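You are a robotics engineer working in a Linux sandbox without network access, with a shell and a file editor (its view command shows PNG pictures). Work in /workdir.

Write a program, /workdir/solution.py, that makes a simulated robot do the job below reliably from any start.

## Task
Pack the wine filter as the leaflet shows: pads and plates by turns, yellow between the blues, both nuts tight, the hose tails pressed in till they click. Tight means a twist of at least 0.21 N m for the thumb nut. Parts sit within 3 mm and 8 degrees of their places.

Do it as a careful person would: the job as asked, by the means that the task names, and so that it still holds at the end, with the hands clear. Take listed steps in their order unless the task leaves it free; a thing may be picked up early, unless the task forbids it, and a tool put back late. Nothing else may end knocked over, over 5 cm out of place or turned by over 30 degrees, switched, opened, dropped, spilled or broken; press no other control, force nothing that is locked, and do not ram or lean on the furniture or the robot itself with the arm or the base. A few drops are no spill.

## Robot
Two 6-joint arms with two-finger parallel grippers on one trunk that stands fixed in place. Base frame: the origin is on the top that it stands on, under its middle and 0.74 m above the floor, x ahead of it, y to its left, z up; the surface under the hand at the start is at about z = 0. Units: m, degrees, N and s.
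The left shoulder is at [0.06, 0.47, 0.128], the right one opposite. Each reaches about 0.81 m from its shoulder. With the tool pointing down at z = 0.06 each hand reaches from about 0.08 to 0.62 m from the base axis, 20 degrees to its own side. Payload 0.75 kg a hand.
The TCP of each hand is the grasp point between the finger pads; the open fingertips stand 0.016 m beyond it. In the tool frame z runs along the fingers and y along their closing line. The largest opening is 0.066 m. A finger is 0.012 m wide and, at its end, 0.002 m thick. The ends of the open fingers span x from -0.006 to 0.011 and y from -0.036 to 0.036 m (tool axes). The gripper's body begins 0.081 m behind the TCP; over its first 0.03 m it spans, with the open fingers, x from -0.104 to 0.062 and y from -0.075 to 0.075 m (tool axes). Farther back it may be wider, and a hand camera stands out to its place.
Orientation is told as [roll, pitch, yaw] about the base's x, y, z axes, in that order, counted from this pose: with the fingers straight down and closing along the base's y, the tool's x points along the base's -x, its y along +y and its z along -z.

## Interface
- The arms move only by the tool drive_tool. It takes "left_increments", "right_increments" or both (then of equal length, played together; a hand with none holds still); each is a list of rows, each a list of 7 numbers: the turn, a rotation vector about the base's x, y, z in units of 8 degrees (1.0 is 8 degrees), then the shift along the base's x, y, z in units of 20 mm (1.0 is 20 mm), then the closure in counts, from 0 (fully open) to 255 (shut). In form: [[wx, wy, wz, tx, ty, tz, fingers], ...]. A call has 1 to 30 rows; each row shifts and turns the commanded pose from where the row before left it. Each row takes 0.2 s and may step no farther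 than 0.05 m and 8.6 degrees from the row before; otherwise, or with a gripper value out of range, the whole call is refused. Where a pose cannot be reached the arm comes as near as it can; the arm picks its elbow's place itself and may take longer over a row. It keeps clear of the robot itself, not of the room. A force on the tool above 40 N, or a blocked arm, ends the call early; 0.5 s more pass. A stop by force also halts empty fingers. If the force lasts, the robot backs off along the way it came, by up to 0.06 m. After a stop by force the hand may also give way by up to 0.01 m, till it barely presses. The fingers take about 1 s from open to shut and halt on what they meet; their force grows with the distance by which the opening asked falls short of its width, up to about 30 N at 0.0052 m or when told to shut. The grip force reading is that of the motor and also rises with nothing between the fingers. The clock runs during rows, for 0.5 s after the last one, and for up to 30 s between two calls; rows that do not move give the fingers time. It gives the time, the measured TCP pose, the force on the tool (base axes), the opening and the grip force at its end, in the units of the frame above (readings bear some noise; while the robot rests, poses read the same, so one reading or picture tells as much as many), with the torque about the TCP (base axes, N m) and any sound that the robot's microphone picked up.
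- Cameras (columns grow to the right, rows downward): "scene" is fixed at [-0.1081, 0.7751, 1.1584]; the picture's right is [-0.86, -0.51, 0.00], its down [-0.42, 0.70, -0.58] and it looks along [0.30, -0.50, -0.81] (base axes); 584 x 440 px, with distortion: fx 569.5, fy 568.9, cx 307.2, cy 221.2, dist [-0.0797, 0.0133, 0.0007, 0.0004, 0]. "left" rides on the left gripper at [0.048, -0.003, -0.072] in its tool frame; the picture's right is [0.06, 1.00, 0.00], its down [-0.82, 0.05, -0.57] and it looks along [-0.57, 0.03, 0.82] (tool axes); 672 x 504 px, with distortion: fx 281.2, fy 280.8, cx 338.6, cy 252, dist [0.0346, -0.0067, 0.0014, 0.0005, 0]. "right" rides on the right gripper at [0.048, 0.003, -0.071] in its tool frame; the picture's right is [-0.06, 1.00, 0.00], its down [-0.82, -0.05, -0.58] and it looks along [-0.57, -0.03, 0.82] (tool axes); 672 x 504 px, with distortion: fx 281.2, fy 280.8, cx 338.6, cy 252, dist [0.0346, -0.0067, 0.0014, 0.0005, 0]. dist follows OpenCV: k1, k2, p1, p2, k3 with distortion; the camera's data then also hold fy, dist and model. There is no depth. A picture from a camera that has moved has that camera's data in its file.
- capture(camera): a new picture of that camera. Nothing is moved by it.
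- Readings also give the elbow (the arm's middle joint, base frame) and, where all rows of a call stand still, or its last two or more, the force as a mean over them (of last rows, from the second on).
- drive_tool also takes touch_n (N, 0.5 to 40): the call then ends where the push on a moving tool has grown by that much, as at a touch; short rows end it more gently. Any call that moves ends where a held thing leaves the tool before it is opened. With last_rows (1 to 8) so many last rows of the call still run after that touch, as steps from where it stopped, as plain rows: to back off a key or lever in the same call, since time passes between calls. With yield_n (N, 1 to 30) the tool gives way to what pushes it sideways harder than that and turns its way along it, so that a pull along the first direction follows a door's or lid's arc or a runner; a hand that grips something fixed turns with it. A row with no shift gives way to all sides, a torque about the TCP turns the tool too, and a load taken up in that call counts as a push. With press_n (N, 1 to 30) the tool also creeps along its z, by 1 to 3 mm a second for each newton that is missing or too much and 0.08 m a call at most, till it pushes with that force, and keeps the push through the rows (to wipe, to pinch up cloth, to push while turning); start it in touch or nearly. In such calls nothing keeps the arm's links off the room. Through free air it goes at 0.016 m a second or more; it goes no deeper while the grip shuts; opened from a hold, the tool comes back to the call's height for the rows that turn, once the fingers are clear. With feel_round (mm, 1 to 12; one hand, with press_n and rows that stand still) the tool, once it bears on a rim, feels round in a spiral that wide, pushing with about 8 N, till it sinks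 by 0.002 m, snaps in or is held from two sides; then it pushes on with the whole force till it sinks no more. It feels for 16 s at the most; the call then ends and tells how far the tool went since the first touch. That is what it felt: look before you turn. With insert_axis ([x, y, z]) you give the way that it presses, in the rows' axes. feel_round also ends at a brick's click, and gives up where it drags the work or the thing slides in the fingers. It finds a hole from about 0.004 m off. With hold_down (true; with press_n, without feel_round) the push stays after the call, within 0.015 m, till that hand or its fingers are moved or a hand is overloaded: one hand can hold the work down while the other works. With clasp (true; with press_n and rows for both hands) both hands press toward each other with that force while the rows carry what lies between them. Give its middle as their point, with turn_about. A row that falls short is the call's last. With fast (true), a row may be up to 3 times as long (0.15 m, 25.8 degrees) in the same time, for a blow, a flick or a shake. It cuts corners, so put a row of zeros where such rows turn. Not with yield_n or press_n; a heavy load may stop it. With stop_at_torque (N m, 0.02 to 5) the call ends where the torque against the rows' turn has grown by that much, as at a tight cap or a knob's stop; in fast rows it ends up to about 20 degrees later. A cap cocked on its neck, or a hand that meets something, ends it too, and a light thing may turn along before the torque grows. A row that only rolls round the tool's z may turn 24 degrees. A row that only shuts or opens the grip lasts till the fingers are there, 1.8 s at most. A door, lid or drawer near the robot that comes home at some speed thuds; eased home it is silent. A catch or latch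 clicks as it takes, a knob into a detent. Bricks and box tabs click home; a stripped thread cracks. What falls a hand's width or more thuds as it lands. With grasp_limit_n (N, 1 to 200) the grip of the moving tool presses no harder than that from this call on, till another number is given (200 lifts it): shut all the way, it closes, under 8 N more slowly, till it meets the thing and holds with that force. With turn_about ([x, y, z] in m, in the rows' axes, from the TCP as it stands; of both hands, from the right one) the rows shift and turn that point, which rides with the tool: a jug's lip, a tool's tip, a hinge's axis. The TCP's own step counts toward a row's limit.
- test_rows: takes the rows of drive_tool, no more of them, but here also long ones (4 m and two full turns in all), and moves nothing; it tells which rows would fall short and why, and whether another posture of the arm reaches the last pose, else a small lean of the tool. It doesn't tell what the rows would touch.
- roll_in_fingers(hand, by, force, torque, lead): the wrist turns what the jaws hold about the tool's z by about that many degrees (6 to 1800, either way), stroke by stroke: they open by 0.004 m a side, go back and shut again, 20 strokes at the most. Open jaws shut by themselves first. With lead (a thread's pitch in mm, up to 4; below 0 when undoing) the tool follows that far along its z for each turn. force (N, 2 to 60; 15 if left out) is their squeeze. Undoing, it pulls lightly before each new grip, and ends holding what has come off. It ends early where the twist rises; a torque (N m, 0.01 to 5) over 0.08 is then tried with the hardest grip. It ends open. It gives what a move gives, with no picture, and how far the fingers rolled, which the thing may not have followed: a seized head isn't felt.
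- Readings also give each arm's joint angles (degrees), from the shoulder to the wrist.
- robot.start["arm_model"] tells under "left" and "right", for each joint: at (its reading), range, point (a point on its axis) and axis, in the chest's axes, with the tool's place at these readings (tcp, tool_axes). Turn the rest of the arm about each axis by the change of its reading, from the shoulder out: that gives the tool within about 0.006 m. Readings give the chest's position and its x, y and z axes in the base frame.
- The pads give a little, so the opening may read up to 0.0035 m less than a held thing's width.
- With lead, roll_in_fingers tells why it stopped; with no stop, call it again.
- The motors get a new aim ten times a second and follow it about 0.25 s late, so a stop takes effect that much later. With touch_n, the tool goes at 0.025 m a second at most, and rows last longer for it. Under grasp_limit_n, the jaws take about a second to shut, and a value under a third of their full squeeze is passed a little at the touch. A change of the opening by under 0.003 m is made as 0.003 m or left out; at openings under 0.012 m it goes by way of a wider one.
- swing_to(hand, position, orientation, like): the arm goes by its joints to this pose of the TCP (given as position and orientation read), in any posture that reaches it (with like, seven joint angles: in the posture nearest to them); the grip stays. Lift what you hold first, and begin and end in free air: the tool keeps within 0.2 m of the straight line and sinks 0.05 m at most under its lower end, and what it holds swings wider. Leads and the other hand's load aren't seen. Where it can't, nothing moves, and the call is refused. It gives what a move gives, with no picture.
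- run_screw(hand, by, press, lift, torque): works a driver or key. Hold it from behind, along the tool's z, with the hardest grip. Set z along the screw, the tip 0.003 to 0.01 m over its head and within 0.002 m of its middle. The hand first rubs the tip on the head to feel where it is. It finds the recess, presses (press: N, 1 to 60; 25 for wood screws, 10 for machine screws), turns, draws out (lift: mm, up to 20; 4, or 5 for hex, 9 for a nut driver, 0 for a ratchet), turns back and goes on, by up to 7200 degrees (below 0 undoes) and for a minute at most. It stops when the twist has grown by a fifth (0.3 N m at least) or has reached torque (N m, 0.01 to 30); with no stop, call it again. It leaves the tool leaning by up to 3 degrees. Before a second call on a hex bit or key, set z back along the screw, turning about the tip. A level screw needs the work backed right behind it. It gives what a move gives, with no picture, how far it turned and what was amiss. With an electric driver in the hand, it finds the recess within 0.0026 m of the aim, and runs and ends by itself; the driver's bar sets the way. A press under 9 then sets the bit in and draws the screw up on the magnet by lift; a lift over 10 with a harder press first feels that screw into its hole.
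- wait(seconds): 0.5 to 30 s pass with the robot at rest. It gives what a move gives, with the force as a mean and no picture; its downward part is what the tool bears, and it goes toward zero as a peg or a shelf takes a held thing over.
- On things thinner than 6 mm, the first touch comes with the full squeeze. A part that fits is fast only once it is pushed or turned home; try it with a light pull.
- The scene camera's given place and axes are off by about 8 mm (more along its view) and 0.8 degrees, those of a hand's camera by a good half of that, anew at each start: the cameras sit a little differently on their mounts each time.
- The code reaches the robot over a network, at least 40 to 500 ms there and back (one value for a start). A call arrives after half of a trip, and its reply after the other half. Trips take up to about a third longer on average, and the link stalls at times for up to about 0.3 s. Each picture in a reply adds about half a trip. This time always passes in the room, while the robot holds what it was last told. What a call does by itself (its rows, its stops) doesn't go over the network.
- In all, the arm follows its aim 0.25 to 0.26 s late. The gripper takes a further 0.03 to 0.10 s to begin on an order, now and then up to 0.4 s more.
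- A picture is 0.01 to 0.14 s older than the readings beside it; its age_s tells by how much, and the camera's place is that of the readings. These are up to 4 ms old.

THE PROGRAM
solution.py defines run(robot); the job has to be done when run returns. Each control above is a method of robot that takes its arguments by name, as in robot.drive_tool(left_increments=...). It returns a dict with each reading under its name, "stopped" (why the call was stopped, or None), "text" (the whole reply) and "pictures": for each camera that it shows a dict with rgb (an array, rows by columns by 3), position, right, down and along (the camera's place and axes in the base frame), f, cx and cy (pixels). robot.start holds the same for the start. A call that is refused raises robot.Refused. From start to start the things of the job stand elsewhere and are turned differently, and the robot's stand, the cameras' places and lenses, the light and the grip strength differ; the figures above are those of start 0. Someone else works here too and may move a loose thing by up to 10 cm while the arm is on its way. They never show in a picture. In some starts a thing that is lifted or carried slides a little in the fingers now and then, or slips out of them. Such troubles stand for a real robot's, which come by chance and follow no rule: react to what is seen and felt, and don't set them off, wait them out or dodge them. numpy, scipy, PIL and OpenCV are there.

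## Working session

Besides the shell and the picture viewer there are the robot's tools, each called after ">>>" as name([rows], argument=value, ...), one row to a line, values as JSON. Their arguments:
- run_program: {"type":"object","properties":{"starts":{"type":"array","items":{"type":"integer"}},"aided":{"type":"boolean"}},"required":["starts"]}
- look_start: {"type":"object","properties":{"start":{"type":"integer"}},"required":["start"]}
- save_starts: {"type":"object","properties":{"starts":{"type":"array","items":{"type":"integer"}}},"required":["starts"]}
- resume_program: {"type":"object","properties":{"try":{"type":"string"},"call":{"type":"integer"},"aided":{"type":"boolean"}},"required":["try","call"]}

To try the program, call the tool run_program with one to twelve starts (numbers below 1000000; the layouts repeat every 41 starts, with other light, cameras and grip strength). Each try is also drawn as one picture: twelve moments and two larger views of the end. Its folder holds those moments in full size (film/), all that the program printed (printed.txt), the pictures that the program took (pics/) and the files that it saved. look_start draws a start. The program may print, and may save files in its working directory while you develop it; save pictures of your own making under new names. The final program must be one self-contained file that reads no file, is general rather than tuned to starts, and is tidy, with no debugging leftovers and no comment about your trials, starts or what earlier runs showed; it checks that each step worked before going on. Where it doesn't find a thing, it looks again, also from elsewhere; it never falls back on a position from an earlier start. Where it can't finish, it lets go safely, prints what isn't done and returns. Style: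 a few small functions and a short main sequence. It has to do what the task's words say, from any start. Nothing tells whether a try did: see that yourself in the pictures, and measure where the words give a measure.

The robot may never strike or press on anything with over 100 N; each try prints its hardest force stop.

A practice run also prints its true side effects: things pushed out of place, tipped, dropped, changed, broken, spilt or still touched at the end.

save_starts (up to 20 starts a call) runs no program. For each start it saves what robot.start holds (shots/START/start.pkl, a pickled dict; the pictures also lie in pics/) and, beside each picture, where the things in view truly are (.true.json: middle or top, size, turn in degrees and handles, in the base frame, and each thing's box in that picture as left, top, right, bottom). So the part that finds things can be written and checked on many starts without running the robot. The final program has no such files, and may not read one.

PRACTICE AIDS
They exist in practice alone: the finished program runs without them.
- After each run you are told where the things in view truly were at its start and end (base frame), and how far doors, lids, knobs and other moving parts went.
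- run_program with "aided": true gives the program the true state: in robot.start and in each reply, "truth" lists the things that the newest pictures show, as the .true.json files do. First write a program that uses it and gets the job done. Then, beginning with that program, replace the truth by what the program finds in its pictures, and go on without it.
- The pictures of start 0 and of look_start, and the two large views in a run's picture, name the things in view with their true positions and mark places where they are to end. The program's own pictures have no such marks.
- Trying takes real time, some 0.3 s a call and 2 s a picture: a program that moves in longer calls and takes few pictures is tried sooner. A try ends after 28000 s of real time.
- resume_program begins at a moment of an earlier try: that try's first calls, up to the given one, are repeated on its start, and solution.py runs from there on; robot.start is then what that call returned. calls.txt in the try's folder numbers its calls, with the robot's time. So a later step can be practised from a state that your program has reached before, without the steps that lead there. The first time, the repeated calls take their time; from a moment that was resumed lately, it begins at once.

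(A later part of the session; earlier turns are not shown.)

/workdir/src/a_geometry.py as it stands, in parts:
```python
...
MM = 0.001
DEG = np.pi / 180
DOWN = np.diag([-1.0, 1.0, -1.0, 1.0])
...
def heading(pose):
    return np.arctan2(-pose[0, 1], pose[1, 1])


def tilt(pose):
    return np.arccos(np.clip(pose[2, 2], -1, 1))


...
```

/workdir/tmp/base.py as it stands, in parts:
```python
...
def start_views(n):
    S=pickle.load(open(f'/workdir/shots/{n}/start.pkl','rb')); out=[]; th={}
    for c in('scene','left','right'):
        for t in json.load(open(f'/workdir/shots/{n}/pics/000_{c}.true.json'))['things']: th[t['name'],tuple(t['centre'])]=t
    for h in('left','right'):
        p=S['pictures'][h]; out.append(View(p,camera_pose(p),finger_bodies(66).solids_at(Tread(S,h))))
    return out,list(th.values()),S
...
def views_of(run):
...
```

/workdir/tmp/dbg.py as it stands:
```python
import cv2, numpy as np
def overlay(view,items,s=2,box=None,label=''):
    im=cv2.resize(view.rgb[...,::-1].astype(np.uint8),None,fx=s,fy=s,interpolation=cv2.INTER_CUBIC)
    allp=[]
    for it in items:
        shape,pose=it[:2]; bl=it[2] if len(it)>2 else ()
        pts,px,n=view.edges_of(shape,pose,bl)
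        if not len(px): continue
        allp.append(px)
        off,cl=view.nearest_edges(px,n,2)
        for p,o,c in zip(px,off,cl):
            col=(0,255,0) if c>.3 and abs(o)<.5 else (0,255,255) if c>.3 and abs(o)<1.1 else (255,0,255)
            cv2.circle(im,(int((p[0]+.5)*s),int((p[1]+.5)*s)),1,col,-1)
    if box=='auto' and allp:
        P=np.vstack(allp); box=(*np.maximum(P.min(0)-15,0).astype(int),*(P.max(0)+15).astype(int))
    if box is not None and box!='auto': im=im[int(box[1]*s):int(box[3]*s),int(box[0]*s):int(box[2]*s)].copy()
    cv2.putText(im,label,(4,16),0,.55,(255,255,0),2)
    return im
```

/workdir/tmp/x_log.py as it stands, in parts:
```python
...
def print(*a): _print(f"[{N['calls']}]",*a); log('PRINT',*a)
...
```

View /workdir/tmp/o.png

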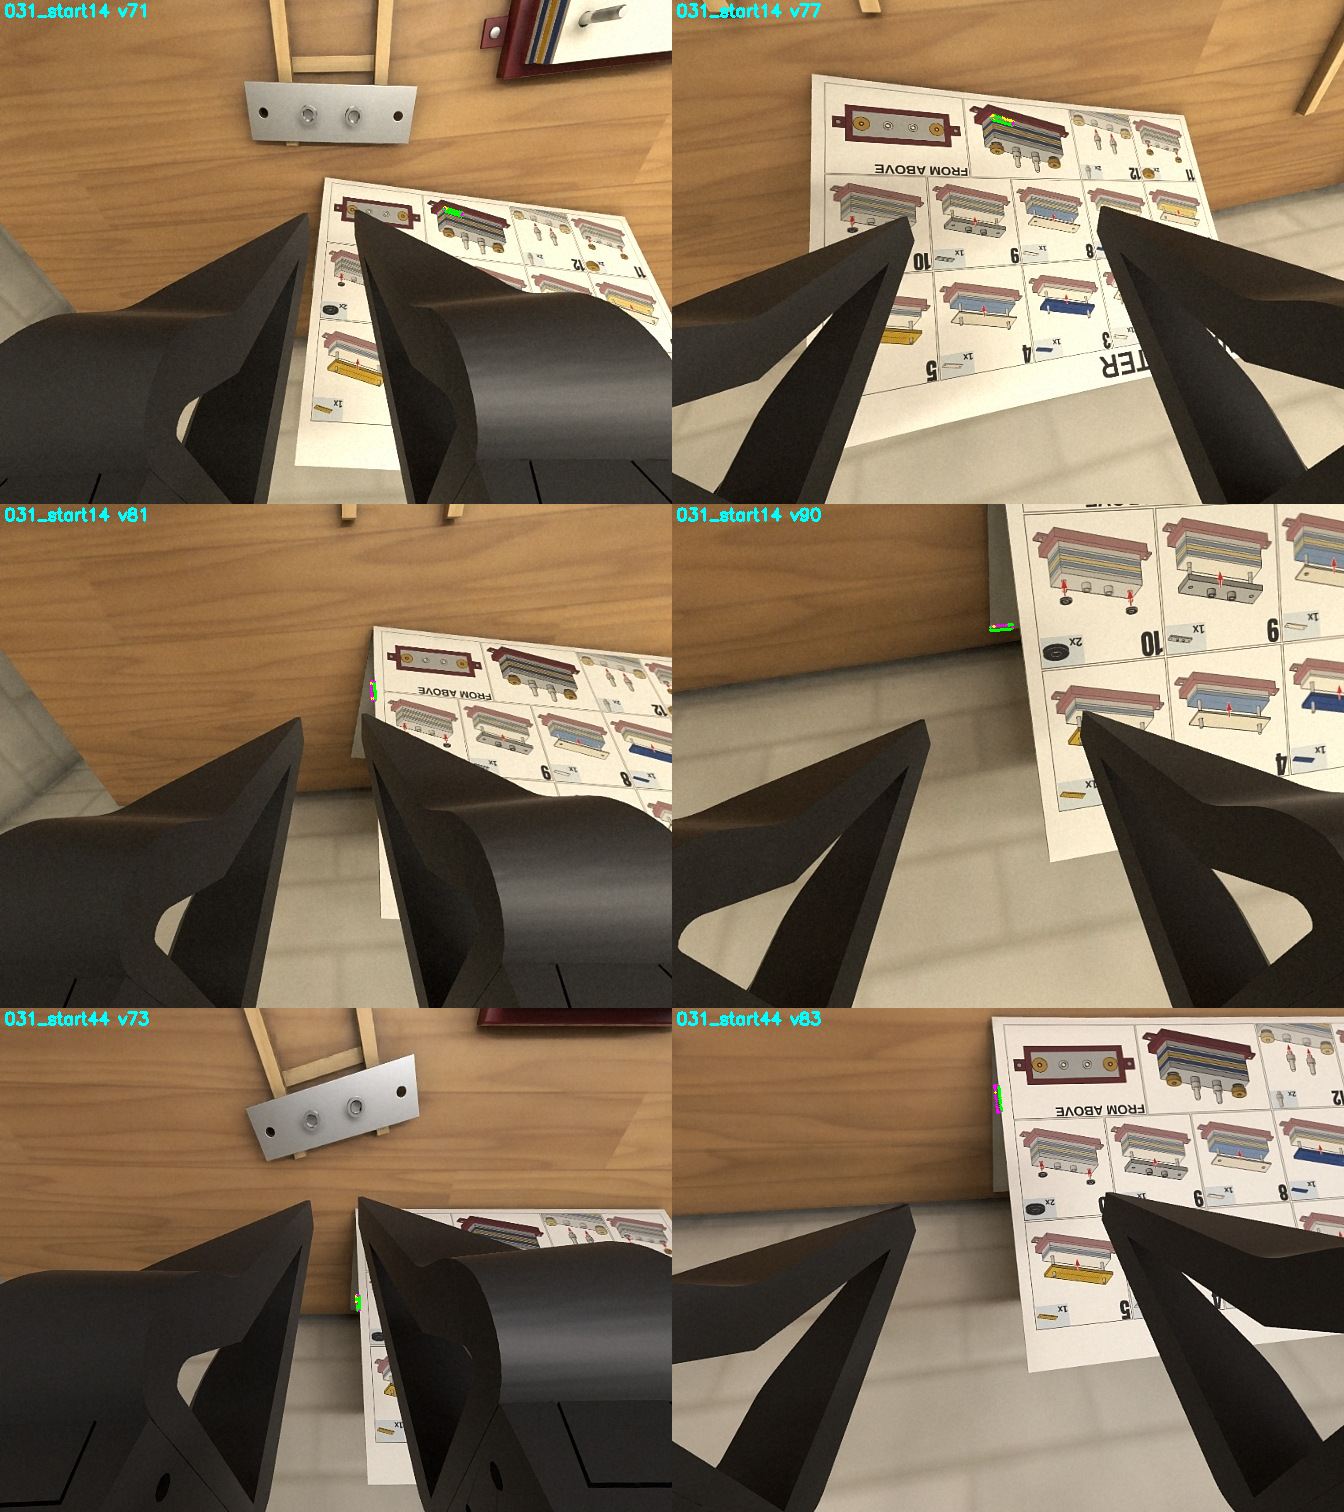

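```bash
cd /workdir && export OMP_NUM_THREADS=1; python3 - <<'E'
exec(open('tmp/base.py').read())
names=set()
for n in range(40):
    _,th,S0=start_views(n); names|={t['name'] for t in th}
    L=[t for t in th if t['name']=='leaflet']; Fi=[t for t in th if 'filter' in t['name'] and 'pad' not in t['name'] and 'plate' not in t['name']]
    if n==0: print(L,Fi)
    if L and Fi: print(n,np.array(Fi[0]['centre'][:2]),'leaflet',np.array(L[0]['centre'][:2]),np.array(L[0]['centre'][:2])-Fi[0]['centre'][:2],L[0]['yaw'],end=' | ' if n%2==0 else '\n')
print(names)
V,F,S=views_of('031_start48')
for n in range(120,127): print(n,V[n]['tool'][:3,3]/MM,tilt(V[n]['tool']@DOWN)/DEG,heading(V[n]['tool']@DOWN)/DEG)
E
sed -n '/STEP 18/,$p' runs/031_start42/log.txt | cut -c1-135 | head -30;  sed -n '/STEP 16/,/STEP 17/p' runs/031_start42/log.txt | cut -c1-135 | head -30
```

```text
[] []
{'fittings block', 'plate rest', 'pressure plate', 'blue filter plate', 'thumb nut', 'filter pad', 'yellow filter plate', 'thick washer', 'pad rest', 'leaflet', 'hose tail'}
120 [340.04  22.45 151.54] 1.0709610645239298 99.18522789056803
121 [338.66  18.82 101.71] 2.010241834422027 98.6348393167283
122 [337.5   18.35 100.95] 1.6885086694752438 98.17986967066122
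123 [336.82  18.32  99.71] 1.6867783453355363 98.23788355169454
124 [339.81  19.3   99.49] 1.6246958744847932 98.62533799754371
125 [334.07  13.31  99.4 ] 1.2796522040126077 97.62330785373287
126 [323.75   0.18  98.07] 1.6007242105002772 90.94909934057647
 712   1322 STEP 18 put_on hose tail -24 real 1168
 712   1322   v133 search tail (190.8 61.3 13.2 h0 t0.9) d [-0.8 -0.5 0.0 | 0.8 -0.7 2.2] s0.79 n80
 714   1326   v142 search tail (189.7 62.5 10.9 h0 t0.1) d [0.7 0.3 0.0 | -1.1 1.2 -2.3] s0.83 n78
 714   1326   plan left lean 0 x 2 (189.7 62.5 10.9 h0 t0.0) (331.4 62.9 85.0 h0 t0.0)
 717   1329   v143 pick tail (189.9 62.3 10.5 h0 t0.1) d [-0.1 0.0 0.0 | 0.2 -0.2 -0.4] s0.77 n72
 719   1330   v144 pick tail (189.4 62.3 10.1 h-0 t0.3) d [-0.2 0.2 -0.0 | -0.6 -0.1 -0.3] s0.83 n77
 723   1337   shut 16.6 [-0.4  0.3  2. ]
 723   1337   picked [0.0 -0.1 -0.2 | -0.3 -0.6 -0.8]
 726   1342   shut 0.0 [ 1.2 -5.2 -2.2]
 726   1342 PRINT hose tail: TEST DROP
 730   1348   v145 search tail (217.8 67.3 10.4 h-60 t84.9) d [45.7 75.1 -45.8 | -2.2 13.3 -0.6] s0.73 n75
 732   1352   v146 search tail (218.0 67.7 9.7 h-61 t89.6) d [4.1 2.2 -1.4 | 0.2 0.3 -0.8] s0.67 n67
 732   1352 PRINT hose tail: no hand can get at it
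 743   1395   v150 search tail (218.9 69.5 7.1 h-60 t91.8) d [47.4 82.9 -47.2 | -1.1 23.5 -3.9] s0.72 n69
 746   1406   v151 search tail (217.8 67.9 10.2 h-61 t90.3) d [-1.4 -0.8 -0.7 | -1.1 -1.6 3.0] s0.68 n68
 746   1406 PRINT hose tail: no hand can get at it
 750   1413   v152 search tail (219.7 67.6 4.8 h-63 t83.1) d [44.4 74.7 -51.9 | -12.3 29.6 -6.2] s0.73 n77
 752   1418   v152 search tail (554.4 -82.4 11.7 h70 t80.6) d [-48.3 69.9 57.5 | 20.4 -32.4 0.7] s0.80 n39
 758   1444   v155 search tail (556.2 -83.1 12.2 h70 t80.5) d [-48.3 69.9 57.6 | 22.2 -33.1 1.2] s0.77 n39
 767   1486   v158 search tail (301.1 77.4 10.1 h-10 t70.1) d [8.1 69.7 -7.4 | -10.9 11.4 -0.9] s0.73 n34
 767   1486   v158 search tail (333.4 12.6 9.0 h79 t69.6) d [-48.3 56.9 67.2 | 3.4 -11.4 -2.0] s0.78 n38
 767   1486   v158 search tail (354.7 228.7 8.9 h-9 t66.4) d [7.2 66.1 -6.7 | -5.3 16.7 -2.1] s0.87 n34
 776   1524   v161 search tail (219.0 66.4 4.8 h-62 t89.4) d [47.0 80.4 -48.9 | -15.0 14.4 -6.2] s0.73 n67
 778   1531   v162 search tail (217.8 67.8 10.1 h-61 t90.0) d [0.5 0.3 0.4 | -1.2 1.4 5.3] s0.70 n62
 778   1531 PRINT hose tail: no hand can get at it
 782   1538   v163 search tail (219.6 67.7 6.4 h-63 t83.5) d [44.7 74.9 -51.9 | -2.4 13.7 -4.6] s0.72 n75
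 786   1552   v165 search tail (218.0 67.3 9.5 h-60 t83.5) d [45.2 73.7 -46.1 | -4.0 13.3 -1.5] s0.71 n74
 790   1568   v167 search tail (506.5 -221.3 -4.9 h-6 t45.2) d [7.6 44.5 -3.0 | 8.5 -21.3 -15.9] s0.71 n31
 800   1613   v171 search tail (551.5 101.1 9.4 h68 t84.9) d [-49.8 74.1 55.1 | 15.5 -34.9 -1.6] s0.72 n27
 802   1624   v171 search tail (604.7 113.0 -2.2 h-180 t18.0) d [28.1 -0.0 -177.8 | 42.7 -13.0 -13.2] s0.76 n38
 657   1244 STEP 16 put_on hose tail 24 real 1086
 657   1244   v115 search tail (211.6 104.4 10.4 h-0 t0.6) d [-0.3 -0.5 -0.0 | 3.6 2.4 -0.6] s0.80 n76
 659   1247   v130 search tail (210.0 103.7 10.7 h-0 t0.2) d [0.2 0.5 -0.0 | -1.6 -0.7 0.3] s0.81 n76
 659   1247   plan left lean 0 x 2 (210.0 103.8 10.7 h0 t0.0) (340.4 110.0 85.0 h0 t0.0)
 662   1250   v131 pick tail (210.0 103.7 10.4 h0 t0.4) d [-0.2 0.3 0.0 | -0.0 -0.1 -0.3] s0.80 n75
 664   1252   v132 pick tail (210.2 103.7 10.2 h0 t0.1) d [-0.1 0.1 -0.0 | 0.1 -0.0 -0.2] s0.83 n78
 668   1258   shut 16.6 [-1.5  3.4  2.3]
 668   1258   picked [0.2 -0.4 0.1 | -0.3 -1.1 -0.8]
 671   1263   shut 8.6 [ 1.6 -1.6  0.3]
 671   1263 PRINT hose tail: TEST DROP
 675   1269   v133 search tail (210.1 104.1 11.6 h-0 t0.9) d [-0.9 0.3 -0.0 | 0.1 0.1 0.6] s0.78 n80
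 677   1272   v134 search tail (210.0 104.4 10.4 h-0 t0.2) d [0.8 -0.2 0.0 | -0.1 0.4 -1.2] s0.83 n77
 677   1272   plan left lean 0 x 2 (210.1 104.5 10.4 h0 t0.0) (340.4 110.0 85.0 h0 t0.0)
 680   1275   v135 pick tail (209.9 104.3 10.7 h-0 t0.2) d [0.0 0.1 -0.0 | -0.2 -0.2 0.3] s0.83 n78
 682   1277   v136 pick tail (210.1 104.3 10.2 h-0 t0.1) d [0.1 0.0 -0.0 | 0.1 0.1 -0.5] s0.78 n73
 687   1284   shut 16.3 [ 0.8 -3.8  5.2]
 687   1284   picked [0.0 -0.1 -0.1 | -0.5 -0.2 -0.9]
 690   1289   v137 in_hand tail (2.0 -0.2 28.4 h-0 t179.9) d [0.1 0.1 0.0 | -0.0 -0.0 0.3] s0.80 n51
 690   1289   v137 in_hand tail (2.0 -0.2 28.6 h-0 t179.6) d [0.1 0.4 -0.0 | 0.0 -0.0 0.5] s0.81 n52
 691   1289   v138 socket_seen plate (335.6 85.3 69.8 h80 t0.1) d [0.1 0.0 0.4 | -0.4 -1.1 -0.2] s0.68 n258
 698   1302   wiggled [-0.2 0.4 0.2 | 0.1 0.2 0.1] [ 0.6 -1.7  3. ]
 699   1302   v139 in_hand tail (1.9 -0.2 28.5 h-0 t179.8) d [0.0 -0.0 -0.0 | -0.1 -0.0 0.1] s0.76 n49
 699   1302   v139 in_hand tail (1.9 -0.2 28.5 h-0 t179.9) d [0.0 -0.0 -0.0 | -0.1 -0.0 0.1] s0.76 n49
 702   1306   v140 sighted tail (339.9 109.1 85.2 h79 t0.1) d [0.0 -0.1 -0.0 | -0.5 -0.9 1.7] s0.86 n81
 702   1306 STEP 17 press_home hose tail 24 real 1145
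```

```bash
cd /workdir && cat mk.sh && wc -l src/* && cat src/a_geometry.py src/b_things.py
```

```text
#!/bin/bash
# usage: mk.sh extra files...
cd /workdir; cat src/[a-m]_*.py "$@" > solution.py; python3 -m py_compile solution.py && wc -l solution.py
  166 src/a_geometry.py
   65 src/b_things.py
  145 src/c_vision.py
   73 src/c_vision2.py
  213 src/d_arm.py
  157 src/e_bench.py
  260 src/f_steps.py
 1079 total
"""Packs the wine filter: pads and plates by turns, pressure plate, washers, nuts, hose tails.

Things are found by their colour and placed by fitting their edges to the hand cameras'
pictures. Each arm first learns its own errors from sights of the filter, which stands fixed.
Lengths are in metres; poses are 4 x 4 matrices in the base frame.
"""
import contextlib
import functools
import itertools
from collections import namedtuple

import cv2
import numpy as np
from scipy.spatial import ConvexHull
from scipy.spatial.transform import Rotation

MM = 0.001
DEG = np.pi / 180
DOWN = np.diag([-1.0, 1.0, -1.0, 1.0])
norm = np.linalg.norm
inv = np.linalg.inv


class Trouble(Exception):
    """A step did not work."""


# ---------------------------------------------------------------- poses

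def pose_of(rotation=np.eye(3), position=(0, 0, 0)):
    pose = np.eye(4)
    pose[:3, :3], pose[:3, 3] = rotation, position
    return pose


def shift(x=0.0, y=0.0, z=0.0):
    return pose_of(position=(x, y, z))


def turn(axis, angle):
    return pose_of(Rotation.from_euler(axis, angle).as_matrix())


def squared_up(matrix):
    u, _, v = np.linalg.svd(matrix)
    return u @ v


def carry(pose, points):
    return np.asarray(points, float) @ pose[:3, :3].T + pose[:3, 3]


def twist(start, end):
    """The rotation vector and the shift that lead from one pose to another."""
    rotation = Rotation.from_matrix(end[:3, :3] @ start[:3, :3].T).as_rotvec()
    return np.r_[rotation, end[:3, 3] - start[:3, 3]]


def nudged(pose, step):
    return pose_of(Rotation.from_rotvec(step[:3]).as_matrix() @ pose[:3, :3], pose[:3, 3] + step[3:])


def lever(arm):
    """The matrix that turns a twist about one point into the twist about a point so far from it."""
    return np.block([[np.eye(3), np.zeros((3, 3))], [np.cross(arm, np.eye(3)), np.eye(3)]])


def heading(pose):
    return np.arctan2(-pose[0, 1], pose[1, 1])


def tilt(pose):
    return np.arccos(np.clip(pose[2, 2], -1, 1))


def level(x, y, z, yaw=0.0):
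    return shift(x, y, z) @ turn("z", yaw)


def apart(a, b):
    """The distance between two poses as seen from above."""
    return norm(a[:2, 3] - b[:2, 3])


def wrapped(angle, period=2 * np.pi):
    return (angle + period / 2) % period - period / 2


# ---------------------------------------------------------------- shapes (given in mm)

class Shape:
    """Edge points with their directions, upright cylinders, and the convex solids that hide edges."""

    def __init__(self, edges=(), posts=(), solids=()):
        self.edges = np.reshape(edges, (-1, 6))
        self.points, self.posts, self.solids = self.edges[:, :3], list(posts), list(solids)

    def __add__(self, other):
        return Shape(np.r_[self.edges, other.edges], self.posts + other.posts, self.solids + other.solids)

    def solids_at(self, pose):
        return [planes @ inv(pose) for planes in self.solids]

    def contains(self, points, margin):
        return any((points @ planes[:, :3].T + planes[:, 3] < margin).all(axis=1).any() for planes in self.solids)

    def outline(self, eye):
        """The edges, with the sides of the cylinders as they are seen from a point."""
        edges = [self.edges]
        for x, radius, low, high in self.posts:
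            sight = eye[:2] - (x, 0)
            spread = np.arccos(min(radius / max(norm(sight), 1e-6), 1.0))
            for angle in np.arctan2(sight[1], sight[0]) + np.array([-spread, spread]):
                side = x + radius * np.cos(angle), radius * np.sin(angle)
                edges.append([(*side, z, 0, 0, 1) for z in np.arange(low + MM, high, 2 * MM)])
        return np.vstack(edges)


def line(start, end, spacing=3.0):
    start, end = np.array(start, float), np.array(end, float)
    count = max(int(norm(end - start) / spacing), 2)
    points = start + np.outer(np.arange(1, count) / count, end - start)
    return Shape(np.c_[points * MM, np.tile((end - start) / norm(end - start), (count - 1, 1))])


def rim(x, half_x, half_y, z):
    corners = [(x + a * half_x, b * half_y, z) for a, b in ((-1, -1), (1, -1), (1, 1), (-1, 1))]
    return sum((line(corners[i - 1], corners[i]) for i in range(4)), Shape())


def ring(x, radius, z):
    angles = np.linspace(0, 2 * np.pi, int(14 + 2 * radius), endpoint=False)
    cos, sin = np.cos(angles), np.sin(angles)
    return Shape(np.c_[(x + radius * cos) * MM, radius * sin * MM, z * MM + 0 * cos, -sin, cos, 0 * cos])


def solid(corners, grown=-0.25):
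    planes = np.unique(ConvexHull(np.array(list(corners)) * MM).equations.round(7), axis=0)
    return Shape(solids=[planes - (0, 0, 0, grown * MM)])


def slab(x, half_x, half_y, low, high):
    """A box with the edges of its top."""
    corners = itertools.product((x - half_x, x + half_x), (-half_y, half_y), (low, high))
    return rim(x, half_x, half_y, high) + solid(corners)


def post(x, radius, low, high):
    """An upright cylinder with its two sides."""
    corners = np.r_[ring(x, radius, low).edges, ring(x, radius, high).edges][:, :3] / MM
    return Shape(posts=[np.array([x, radius, low, high]) * MM]) + solid(corners)


def hidden(points, eye, solids):
    """Which of the points lie behind one of the solids."""
    behind = np.zeros(len(points), bool)
    for planes in solids:
        outside = planes[:, :3] @ eye + planes[:, 3]
        rate = (points - eye) @ planes[:, :3].T + 1e-12
        crossing = -outside / rate
        enters = np.where(rate < 0, crossing, 0).max(axis=1).clip(min=0)
        leaves = np.where(rate > 0, crossing, 1).min(axis=1).clip(max=1)
        behind |= enters < leaves
    return behind


# ---------------------------------------------------------------- the things (sizes in mm)

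ROD_X, ROD_TOP, THREAD_TOP, BED_TOP, SOCKET_X = 72, 106.4, 94, 30, 24
FINGER_X, FINGER_END = 2.5, 16


def both(make):
    return make(-1) + make(1)


@functools.cache
def finger_edges(width):
    def one(side):
        def at(x, y, z):
            return x + FINGER_X, side * (width / 2 + y), z
        return (line(at(5, 0, 16), at(-5, 0, 16), 1) + line(at(5, 1.7, 16), at(12.2, 17, -19.7), 1.5)
                + line(at(-5, 0, 16), at(-20.9, 4.2, -30), 2))
    return both(one)


@functools.cache
def finger_bodies(width):
    tip = [(5, 0, 16), (-5, 0, 16), (5, 2, 16), (-5, 2, 16), (13.6, 0, -31), (13.6, 26, -31), (-20, 4, -30), (-20, 26, -30)]
    root = [(13, 2, -27), (13, 26, -27), (23, 6, -46), (23, 60, -46), (-20, 4, -30), (-33, 8, -65), (-33, 60, -65)]

    def one(side):
        return sum((solid([(x + FINGER_X, side * (width / 2 + y), z) for x, y, z in corners], 0.8)
                    for corners in (tip, root)), Shape())
    return both(one)


def plate_shape(thickness):
    return slab(0, 88, 28, 0, thickness) + rim(0, 88, 28, 0) + both(lambda side: ring(side * ROD_X, 4.75, thickness))


def drum(x, radius, low, high):
    return post(x, radius, low, high) + ring(x, radius, low) + ring(x, radius, high)


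GRIPPER = slab(-21, 83, 75, -150, -81)
HAND_ROOM = rim(7, 28, 75, -81) + ring(0, 55, 0)
POLE = sum((ring(0, 45, z) for z in range(0, 400, 30)), Shape())
BASE = slab(0, 99.7, 39.75, 0, 17.8) + rim(0, 99.7, 39.75, 1) + slab(0, 88, 28, 18, BED_TOP)
TABS = both(lambda side: slab(side * 111.2, 11.2, 12.3, 0, 3.1) + ring(side * 112.2, 4.65, 7))
RODS = both(lambda side: post(side * ROD_X, 3.8, BED_TOP, ROD_TOP - 1) + ring(side * ROD_X, 3, ROD_TOP))
SOCKETS = both(lambda side: drum(side * SOCKET_X, 9, 12, 24.3) + ring(side * SOCKET_X, 6.3, 24.3))

# A colour is the least and the most of log(red / green), log(blue / green) and log(green), counted from the table's.
COLOURS = {"red": ((-0.08, 0.2, -2), (9, 9, 0.3)), "blue": ((-9, 0.45, -2), (-0.33, 9, 9)),
           "yellow": ((-9, -9, -2), (9, -0.22, 9)), "pale": ((-0.5, 0.13, -0.8), (-0.1, 0.6, 9)),
           "white": ((-0.5, 0.13, 0.25), (-0.1, 0.6, 9)), "dark": ((-0.45, 0.13, -9), (-0.1, 0.55, 0.1))}

# A part's origin is the middle of its underside. It is gripped across its width, with the fingertips at a height.
Kind = namedtuple("Kind", "name colour shape round width thickness fingertips")
FILTER = Kind("filter", "red", BASE + TABS + RODS, False, 80, BED_TOP, 0)
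PAD = Kind("filter pad", "white", plate_shape(4), False, 56, 4, -7)
BLUE = Kind("blue filter plate", "blue", plate_shape(8), False, 56, 8, -6)
YELLOW = BLUE._replace(name="yellow filter plate", colour="yellow")
PRESSURE = Kind("pressure plate", "pale", plate_shape(12) + SOCKETS, False, 56, 12, -6)
WASHER = Kind("thick washer", "dark", drum(0, 11.95, 0, 4) + ring(0, 4.7, 4), True, 24, 4, -5)
NUT = Kind("thumb nut", "yellow", drum(0, 14.75, 4, 16) + ring(0, 4.25, 16), True, 30, 16, 2)
TAIL = Kind("hose tail", "pale", drum(0, 8.85, 11, 23) + post(0, 5.5, 23, 44) + ring(0, 4, 48), True, 18, 48, 13)
KINDS = FILTER, PAD, BLUE, YELLOW, PRESSURE, WASHER, NUT, TAIL
```

```bash
cd /workdir && cat src/c_vision.py src/c_vision2.py
```

```text
# ---------------------------------------------------------------- pictures

class View:
    """A picture, the pose of its camera, the solids in its way, and the tint that the table's wood has in it."""

    def __init__(self, picture, pose, blockers=(), wood=None):
        self.pose, self.blockers, self.wood = pose, list(blockers), wood
        self.rgb = picture["rgb"].astype(np.float32)
        self.focal = np.array([picture["f"], picture.get("fy", picture["f"])])
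        self.centre = np.array([picture["cx"], picture["cy"]])
        self.dist = np.array(picture.get("dist", np.zeros(5)), float)
        self.smooth = cv2.GaussianBlur(self.rgb, (0, 0), 1.0)
        red, green, blue = cv2.split(np.log(self.smooth + 4))
        self.tint = np.dstack([red - green, blue - green, green])
        dx, dy = (cv2.Sobel(self.smooth, -1, *order, scale=1 / 8) for order in ((1, 0), (0, 1)))
        xx, yy, xy = (dx * dx).sum(2), (dy * dy).sum(2), (dx * dy).sum(2)
        self.grain = np.dstack([xx - yy, 2 * xy]) / (xx + yy + 30)[..., None]

    def move_to(self, pose):
        self.blockers = [planes @ self.pose @ inv(pose) for planes in self.blockers]
        self.pose = pose

    def project(self, points):
        """The pixels of points; those far outside the field of view get (-999, -999)."""
        local = carry(inv(self.pose), points)
        x, y = (local[..., i] / np.maximum(local[..., 2], 1e-4) for i in (0, 1))
        k1, k2, p1, p2, k3 = self.dist
        rr = x * x + y * y
        gain = 1 + rr * (k1 + rr * (k2 + rr * k3))
        bent = np.stack([x * gain + 2 * p1 * x * y + p2 * (rr + 2 * x * x),
                         y * gain + 2 * p2 * x * y + p1 * (rr + 2 * y * y)], axis=-1)
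        return np.where((rr < 3)[..., None], bent * self.focal + self.centre, -999.0)

    def inside(self, pixels, margin=4):
        return ((pixels >= margin) & (pixels < np.array(self.rgb.shape[1::-1]) - margin)).all(axis=-1)

    def sees(self, points, blockers=()):
        return self.inside(self.project(points)) & ~hidden(points, self.pose[:3, 3], [*self.blockers, *blockers])

    def edges_of(self, shape, pose):
        """The visible edge points of a shape, their pixels, and their normals in the picture."""
        edges = shape.outline(carry(inv(pose), self.pose[:3, 3]))
        points, along = carry(pose, edges[:, :3]), edges[:, 3:] @ pose[:3, :3].T
        seen = self.sees(points, shape.solids_at(pose))
        points, along = points[seen], along[seen]
        pixels = self.project(points)
        step = self.project(points + 1e-4 * along) - pixels
        return points, pixels, step[:, ::-1] * (1, -1) / (norm(step, axis=1, keepdims=True) + 1e-12)

    def slopes(self, points, normals, origin):
        """How far edge points move along their normals for a twist about the origin."""
        local = carry(inv(self.pose), points)
        across = normals * self.focal / local[:, 2:]
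        pull = np.c_[across, -(across * local[:, :2]).sum(1) / local[:, 2]] @ self.pose[:3, :3].T
        return np.c_[np.cross(points - origin, pull), pull]

    def nearest_edges(self, pixels, normals, reach):
        """The offset to the likeliest edge along each normal, and that edge's clearness (0 to 1)."""
        offsets = np.arange(-reach - 1.5, reach + 1.6, 0.5)
        lines = pixels[:, None] + offsets[:, None] * normals[:, None]
        beside = (normals[:, ::-1] * (1, -1))[:, None]
        strips = [sampled(self.rgb, lines + k * beside, cv2.INTER_CUBIC) for k in (-1.2, 0, 1.2)]
        profile = sum(strips) / 3
        rise = norm(profile[:, 4:] + profile[:, 3:-1] - profile[:, 1:-3] - profile[:, :-4], axis=2) / 3
        skew = norm(strips[2] - strips[0], axis=2)[:, 3:-3] / 2.4
        before, peak, after, offsets = rise[:, :-2], rise[:, 1:-1], rise[:, 2:], offsets[3:-3]
        clear = peak ** 2 / (peak ** 2 + 30) * ((peak >= before) & (peak > after) & (skew < 0.7 * peak + 2))
        best = np.arange(len(pixels)), (clear * peak ** 0.25 * np.exp(-(offsets / reach) ** 2)).argmax(axis=1)
        finer = 0.25 * (after - before)[best] / np.maximum((2 * peak - before - after)[best], 1e-6)
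        return offsets[best[1]] + finer.clip(-0.5, 0.5), clear[best]


def sampled(image, pixels, method=cv2.INTER_LINEAR):
    return cv2.remap(image, pixels.astype(np.float32), None, method, borderMode=cv2.BORDER_REPLICATE)


# ---------------------------------------------------------------- fitting shapes to pictures

Fit = namedtuple("Fit", "pose support count covariance")


def doubt(tilt_deg, yaw_deg, side_mm, height_mm):
    """How far a guessed pose may be off, as the six parts of a twist."""
    return np.r_[np.array([tilt_deg, tilt_deg, yaw_deg]) * DEG, np.array([side_mm, side_mm, height_mm]) * MM]


def refine(view, shape, pose, guess, spread):
    """Draws the shape's edges onto the nearest edges of the picture."""
    prior = np.diag(spread ** -2.0)
    for reach in (6, 4, 3, 2, 2, 2):
        points, pixels, normals = view.edges_of(shape, pose)
        if len(points) < 8:
            return Fit(pose, 0, 0, inv(prior))
        slopes, (offsets, clear) = view.slopes(points, normals, pose[:3, 3]), view.nearest_edges(pixels, normals, reach)
        step, scale = np.zeros(6), reach ** 2 / 8
        for width in (3 * scale, 1.5 * scale, scale):
            weighted = slopes.T * clear / (1 + ((offsets - slopes @ step) / width) ** 2) ** 2 / (0.5 + scale) ** 2
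            knowledge = weighted @ slopes + prior
            step = np.linalg.solve(knowledge, weighted @ offsets + prior @ twist(pose, guess))
        pose = nudged(pose, step)
    agreed = np.minimum(2 * clear, 1) * np.exp(-(offsets - slopes @ step) ** 2)
    return Fit(pose, agreed.mean(), agreed.sum(), inv(knowledge))


def likely_shifts(view, shape, pose, span):
    """The pose, shifted across the picture to where its outline suits best, each with its score."""
    points, pixels, normals = view.edges_of(shape, pose)
    if len(points) < 8:
        return []
    metres = np.median(carry(inv(view.pose), points)[:, 2]) / view.focal[0]
    count = min(int(span / metres / 1.5) + 1, 30)
    steps = np.arange(-count, count + 1) * 1.5
    grid = np.stack(np.meshgrid(steps, steps), axis=-1)
    few = slice(None, None, 1 + len(points) // 150)
    grain = sampled(view.grain, pixels[few] + grid.reshape(-1, 1, 2))
    wanted = np.c_[normals[few, 0] ** 2 - normals[few, 1] ** 2, 2 * normals[few, 0] * normals[few, 1]]
    score = (grain.reshape(len(grain), -1) @ wanted.ravel()).reshape(grid.shape[:2]) / len(wanted)
    peaks = score == cv2.dilate(score, np.ones((5, 5)))
    best = np.argsort(-score[peaks])[:3]
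    return [(value, shift(*view.pose[:3, :2] @ move * metres) @ pose)
            for value, move in zip(score[peaks][best], grid[peaks][best])]


def fit(view, shape, guess, spread):
    """The pose near the guess at which the shape suits the picture best."""
    sight = guess[:3, 3] - view.pose[:3, 3]
    deeper, turned = np.r_[0, 0, 0, spread[3:] * sight / norm(sight)], spread * (np.arange(6) == spread[:3].argmax())
    shifts = [found for a, b in itertools.product((-1.2, 0, 1.2), repeat=2)
              for found in likely_shifts(view, shape, nudged(guess, a * deeper + b * turned), 2.5 * spread[3:].max())]
    starts = [guess] + [pose for _, pose in sorted(shifts, key=lambda found: -found[0])[:6]]
    fits = [refine(view, shape, start, guess, spread) for start in starts]
    return max(fits, key=lambda found: found.count * found.support - norm(twist(guess, found.pose) / spread) ** 2 / 4)


def true_mount(view, width):
    """The pose of a hand's camera in the tool's frame, from where the fingers show in its picture."""
    fits = [fit(view, finger_edges(width), shift(*depth * MM * view.pose[:3, 2]), doubt(0.35, 0.35, 6, 6))
            for depth in range(-20, 21, 4)]
    return inv(max(fits, key=lambda found: found.count).pose) @ view.pose


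def camera_pose(picture):
    return pose_of(squared_up(np.c_[picture["right"], picture["down"], picture["along"]]), picture["position"])


# ---------------------------------------------------------------- finding things in a picture

ROUGH = doubt(3, 4, 8, 8)


def table_grid(cell, height):
    xs, ys = np.arange(-0.05, 0.8, cell), np.arange(-0.62, 0.68, cell)
    return np.stack(np.broadcast_arrays(xs, ys[:, None], height), axis=-1)


def table_tint(view):
    points = table_grid(0.02, 0)[:, :27].reshape(-1, 3)
    return np.median(sampled(view.tint, view.project(points[None, view.sees(points)]))[0], axis=0)[:2]


def coloured(view, kind, shade=0.0):
    """The pixels that have the kind's colour, or would have it but for so much shade."""
    wood = view.tint[(abs(view.tint[..., :2] - view.wood) < 0.08).all(axis=2)]
    tint = view.tint - np.float32([*view.wood, np.median(np.r_[wood[:, 2], 4.7])])
    least, most = np.array(COLOURS[kind.colour], float)
    return cv2.inRange(tint, least - (0, 0, shade), most) / np.float32(255)


def footprint(outline, margin=4):
    """A filter that gives a patch's share of an outline, less its share of the band around it."""
    half = int(abs(outline).max()) + margin + 1
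    inside = np.zeros((2 * half + 1,) * 2, np.float32)
    cv2.fillConvexPoly(inside, cv2.convexHull(np.int32(outline + half + 0.5)), 1)
    band = cv2.dilate(inside, cv2.getStructuringElement(cv2.MORPH_ELLIPSE, (2 * margin + 1,) * 2)) - inside
    return inside / inside.sum() - band / band.sum()


def guesses(view, kind):
    """The poses at which the picture shows a patch of the kind's colour and outline."""
    outline, cell, height = kind.shape.points, (2 if kind.round else 3) * MM, 0 if kind is FILTER else 11 * MM
    grid = table_grid(cell, height + np.median(outline[:, 2]))
    pixels = view.project(grid)
    plan = sampled(coloured(view, kind), pixels) * view.inside(pixels)
    yaws = np.arange(0, 1 if kind.round else 180, 7.5) * DEG
    scores = np.dstack([cv2.filter2D(plan, -1, footprint(carry(turn("z", yaw), outline)[:, :2] / cell)) for yaw in yaws])
    best = scores.max(axis=2) * (norm(grid - view.pose[:3, 3], axis=2) < 0.52)
    for _ in range(8):
        spot = np.unravel_index(best.argmax(), best.shape)
        if best[spot] < (0.15 if kind is FILTER else 0.4 if kind.round else 0.6):
            break
        yield level(*grid[spot][:2], height, yaws[scores[spot].argmax()])
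        best[norm(grid - grid[spot], axis=2) < kind.width * MM] = 0


def identify(view, kind, guess, spread, least=0.55):
    """The fit of the kind's shape near the guess, or None if the edges or the colour there are not its own."""
    found = fit(view, kind.shape, guess, spread)
    if found.support < least or found.count < (25 if kind.round else 80):
        return None
    patch = np.zeros(view.rgb.shape[:2], np.uint8)
    cv2.fillConvexPoly(patch, cv2.convexHull(np.int32(view.edges_of(kind.shape, found.pose)[1])), 1)
    return found if coloured(view, kind, 0.6)[patch > 0].mean() > (0.05 if kind is FILTER else 0.45) else None


def locate(view, kind, guess, least):
    """Identifies a loose thing. A round one that does not suit the guess well is also tried tipped and lying."""
    fits = [identify(view, kind, guess, ROUGH, least)]
    if kind.round and not (fits[0] and fits[0].support > 0.75 and tilt(guess) < 8 * DEG):
        eye, middle = view.pose[:3, 3], shift(z=kind.thickness / 2 * MM)
        sight = (guess @ middle)[:3, 3] - eye
        centre = eye + sight * (13 * MM - eye[2]) / sight[2]
        for yaw, tip in itertools.product(range(0, 360, 36), (35, 80)):
            tipped = level(*centre, yaw * DEG) @ turn("y", tip * DEG) @ inv(middle)
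            fits.append(identify(view, kind, tipped, doubt(12, 13, 6, 5), least + 0.05))
    return max(filter(None, fits), default=None,
               key=lambda found: found.support ** 2 * found.count * (1 if tilt(found.pose) < 8 * DEG else 0.6))
```

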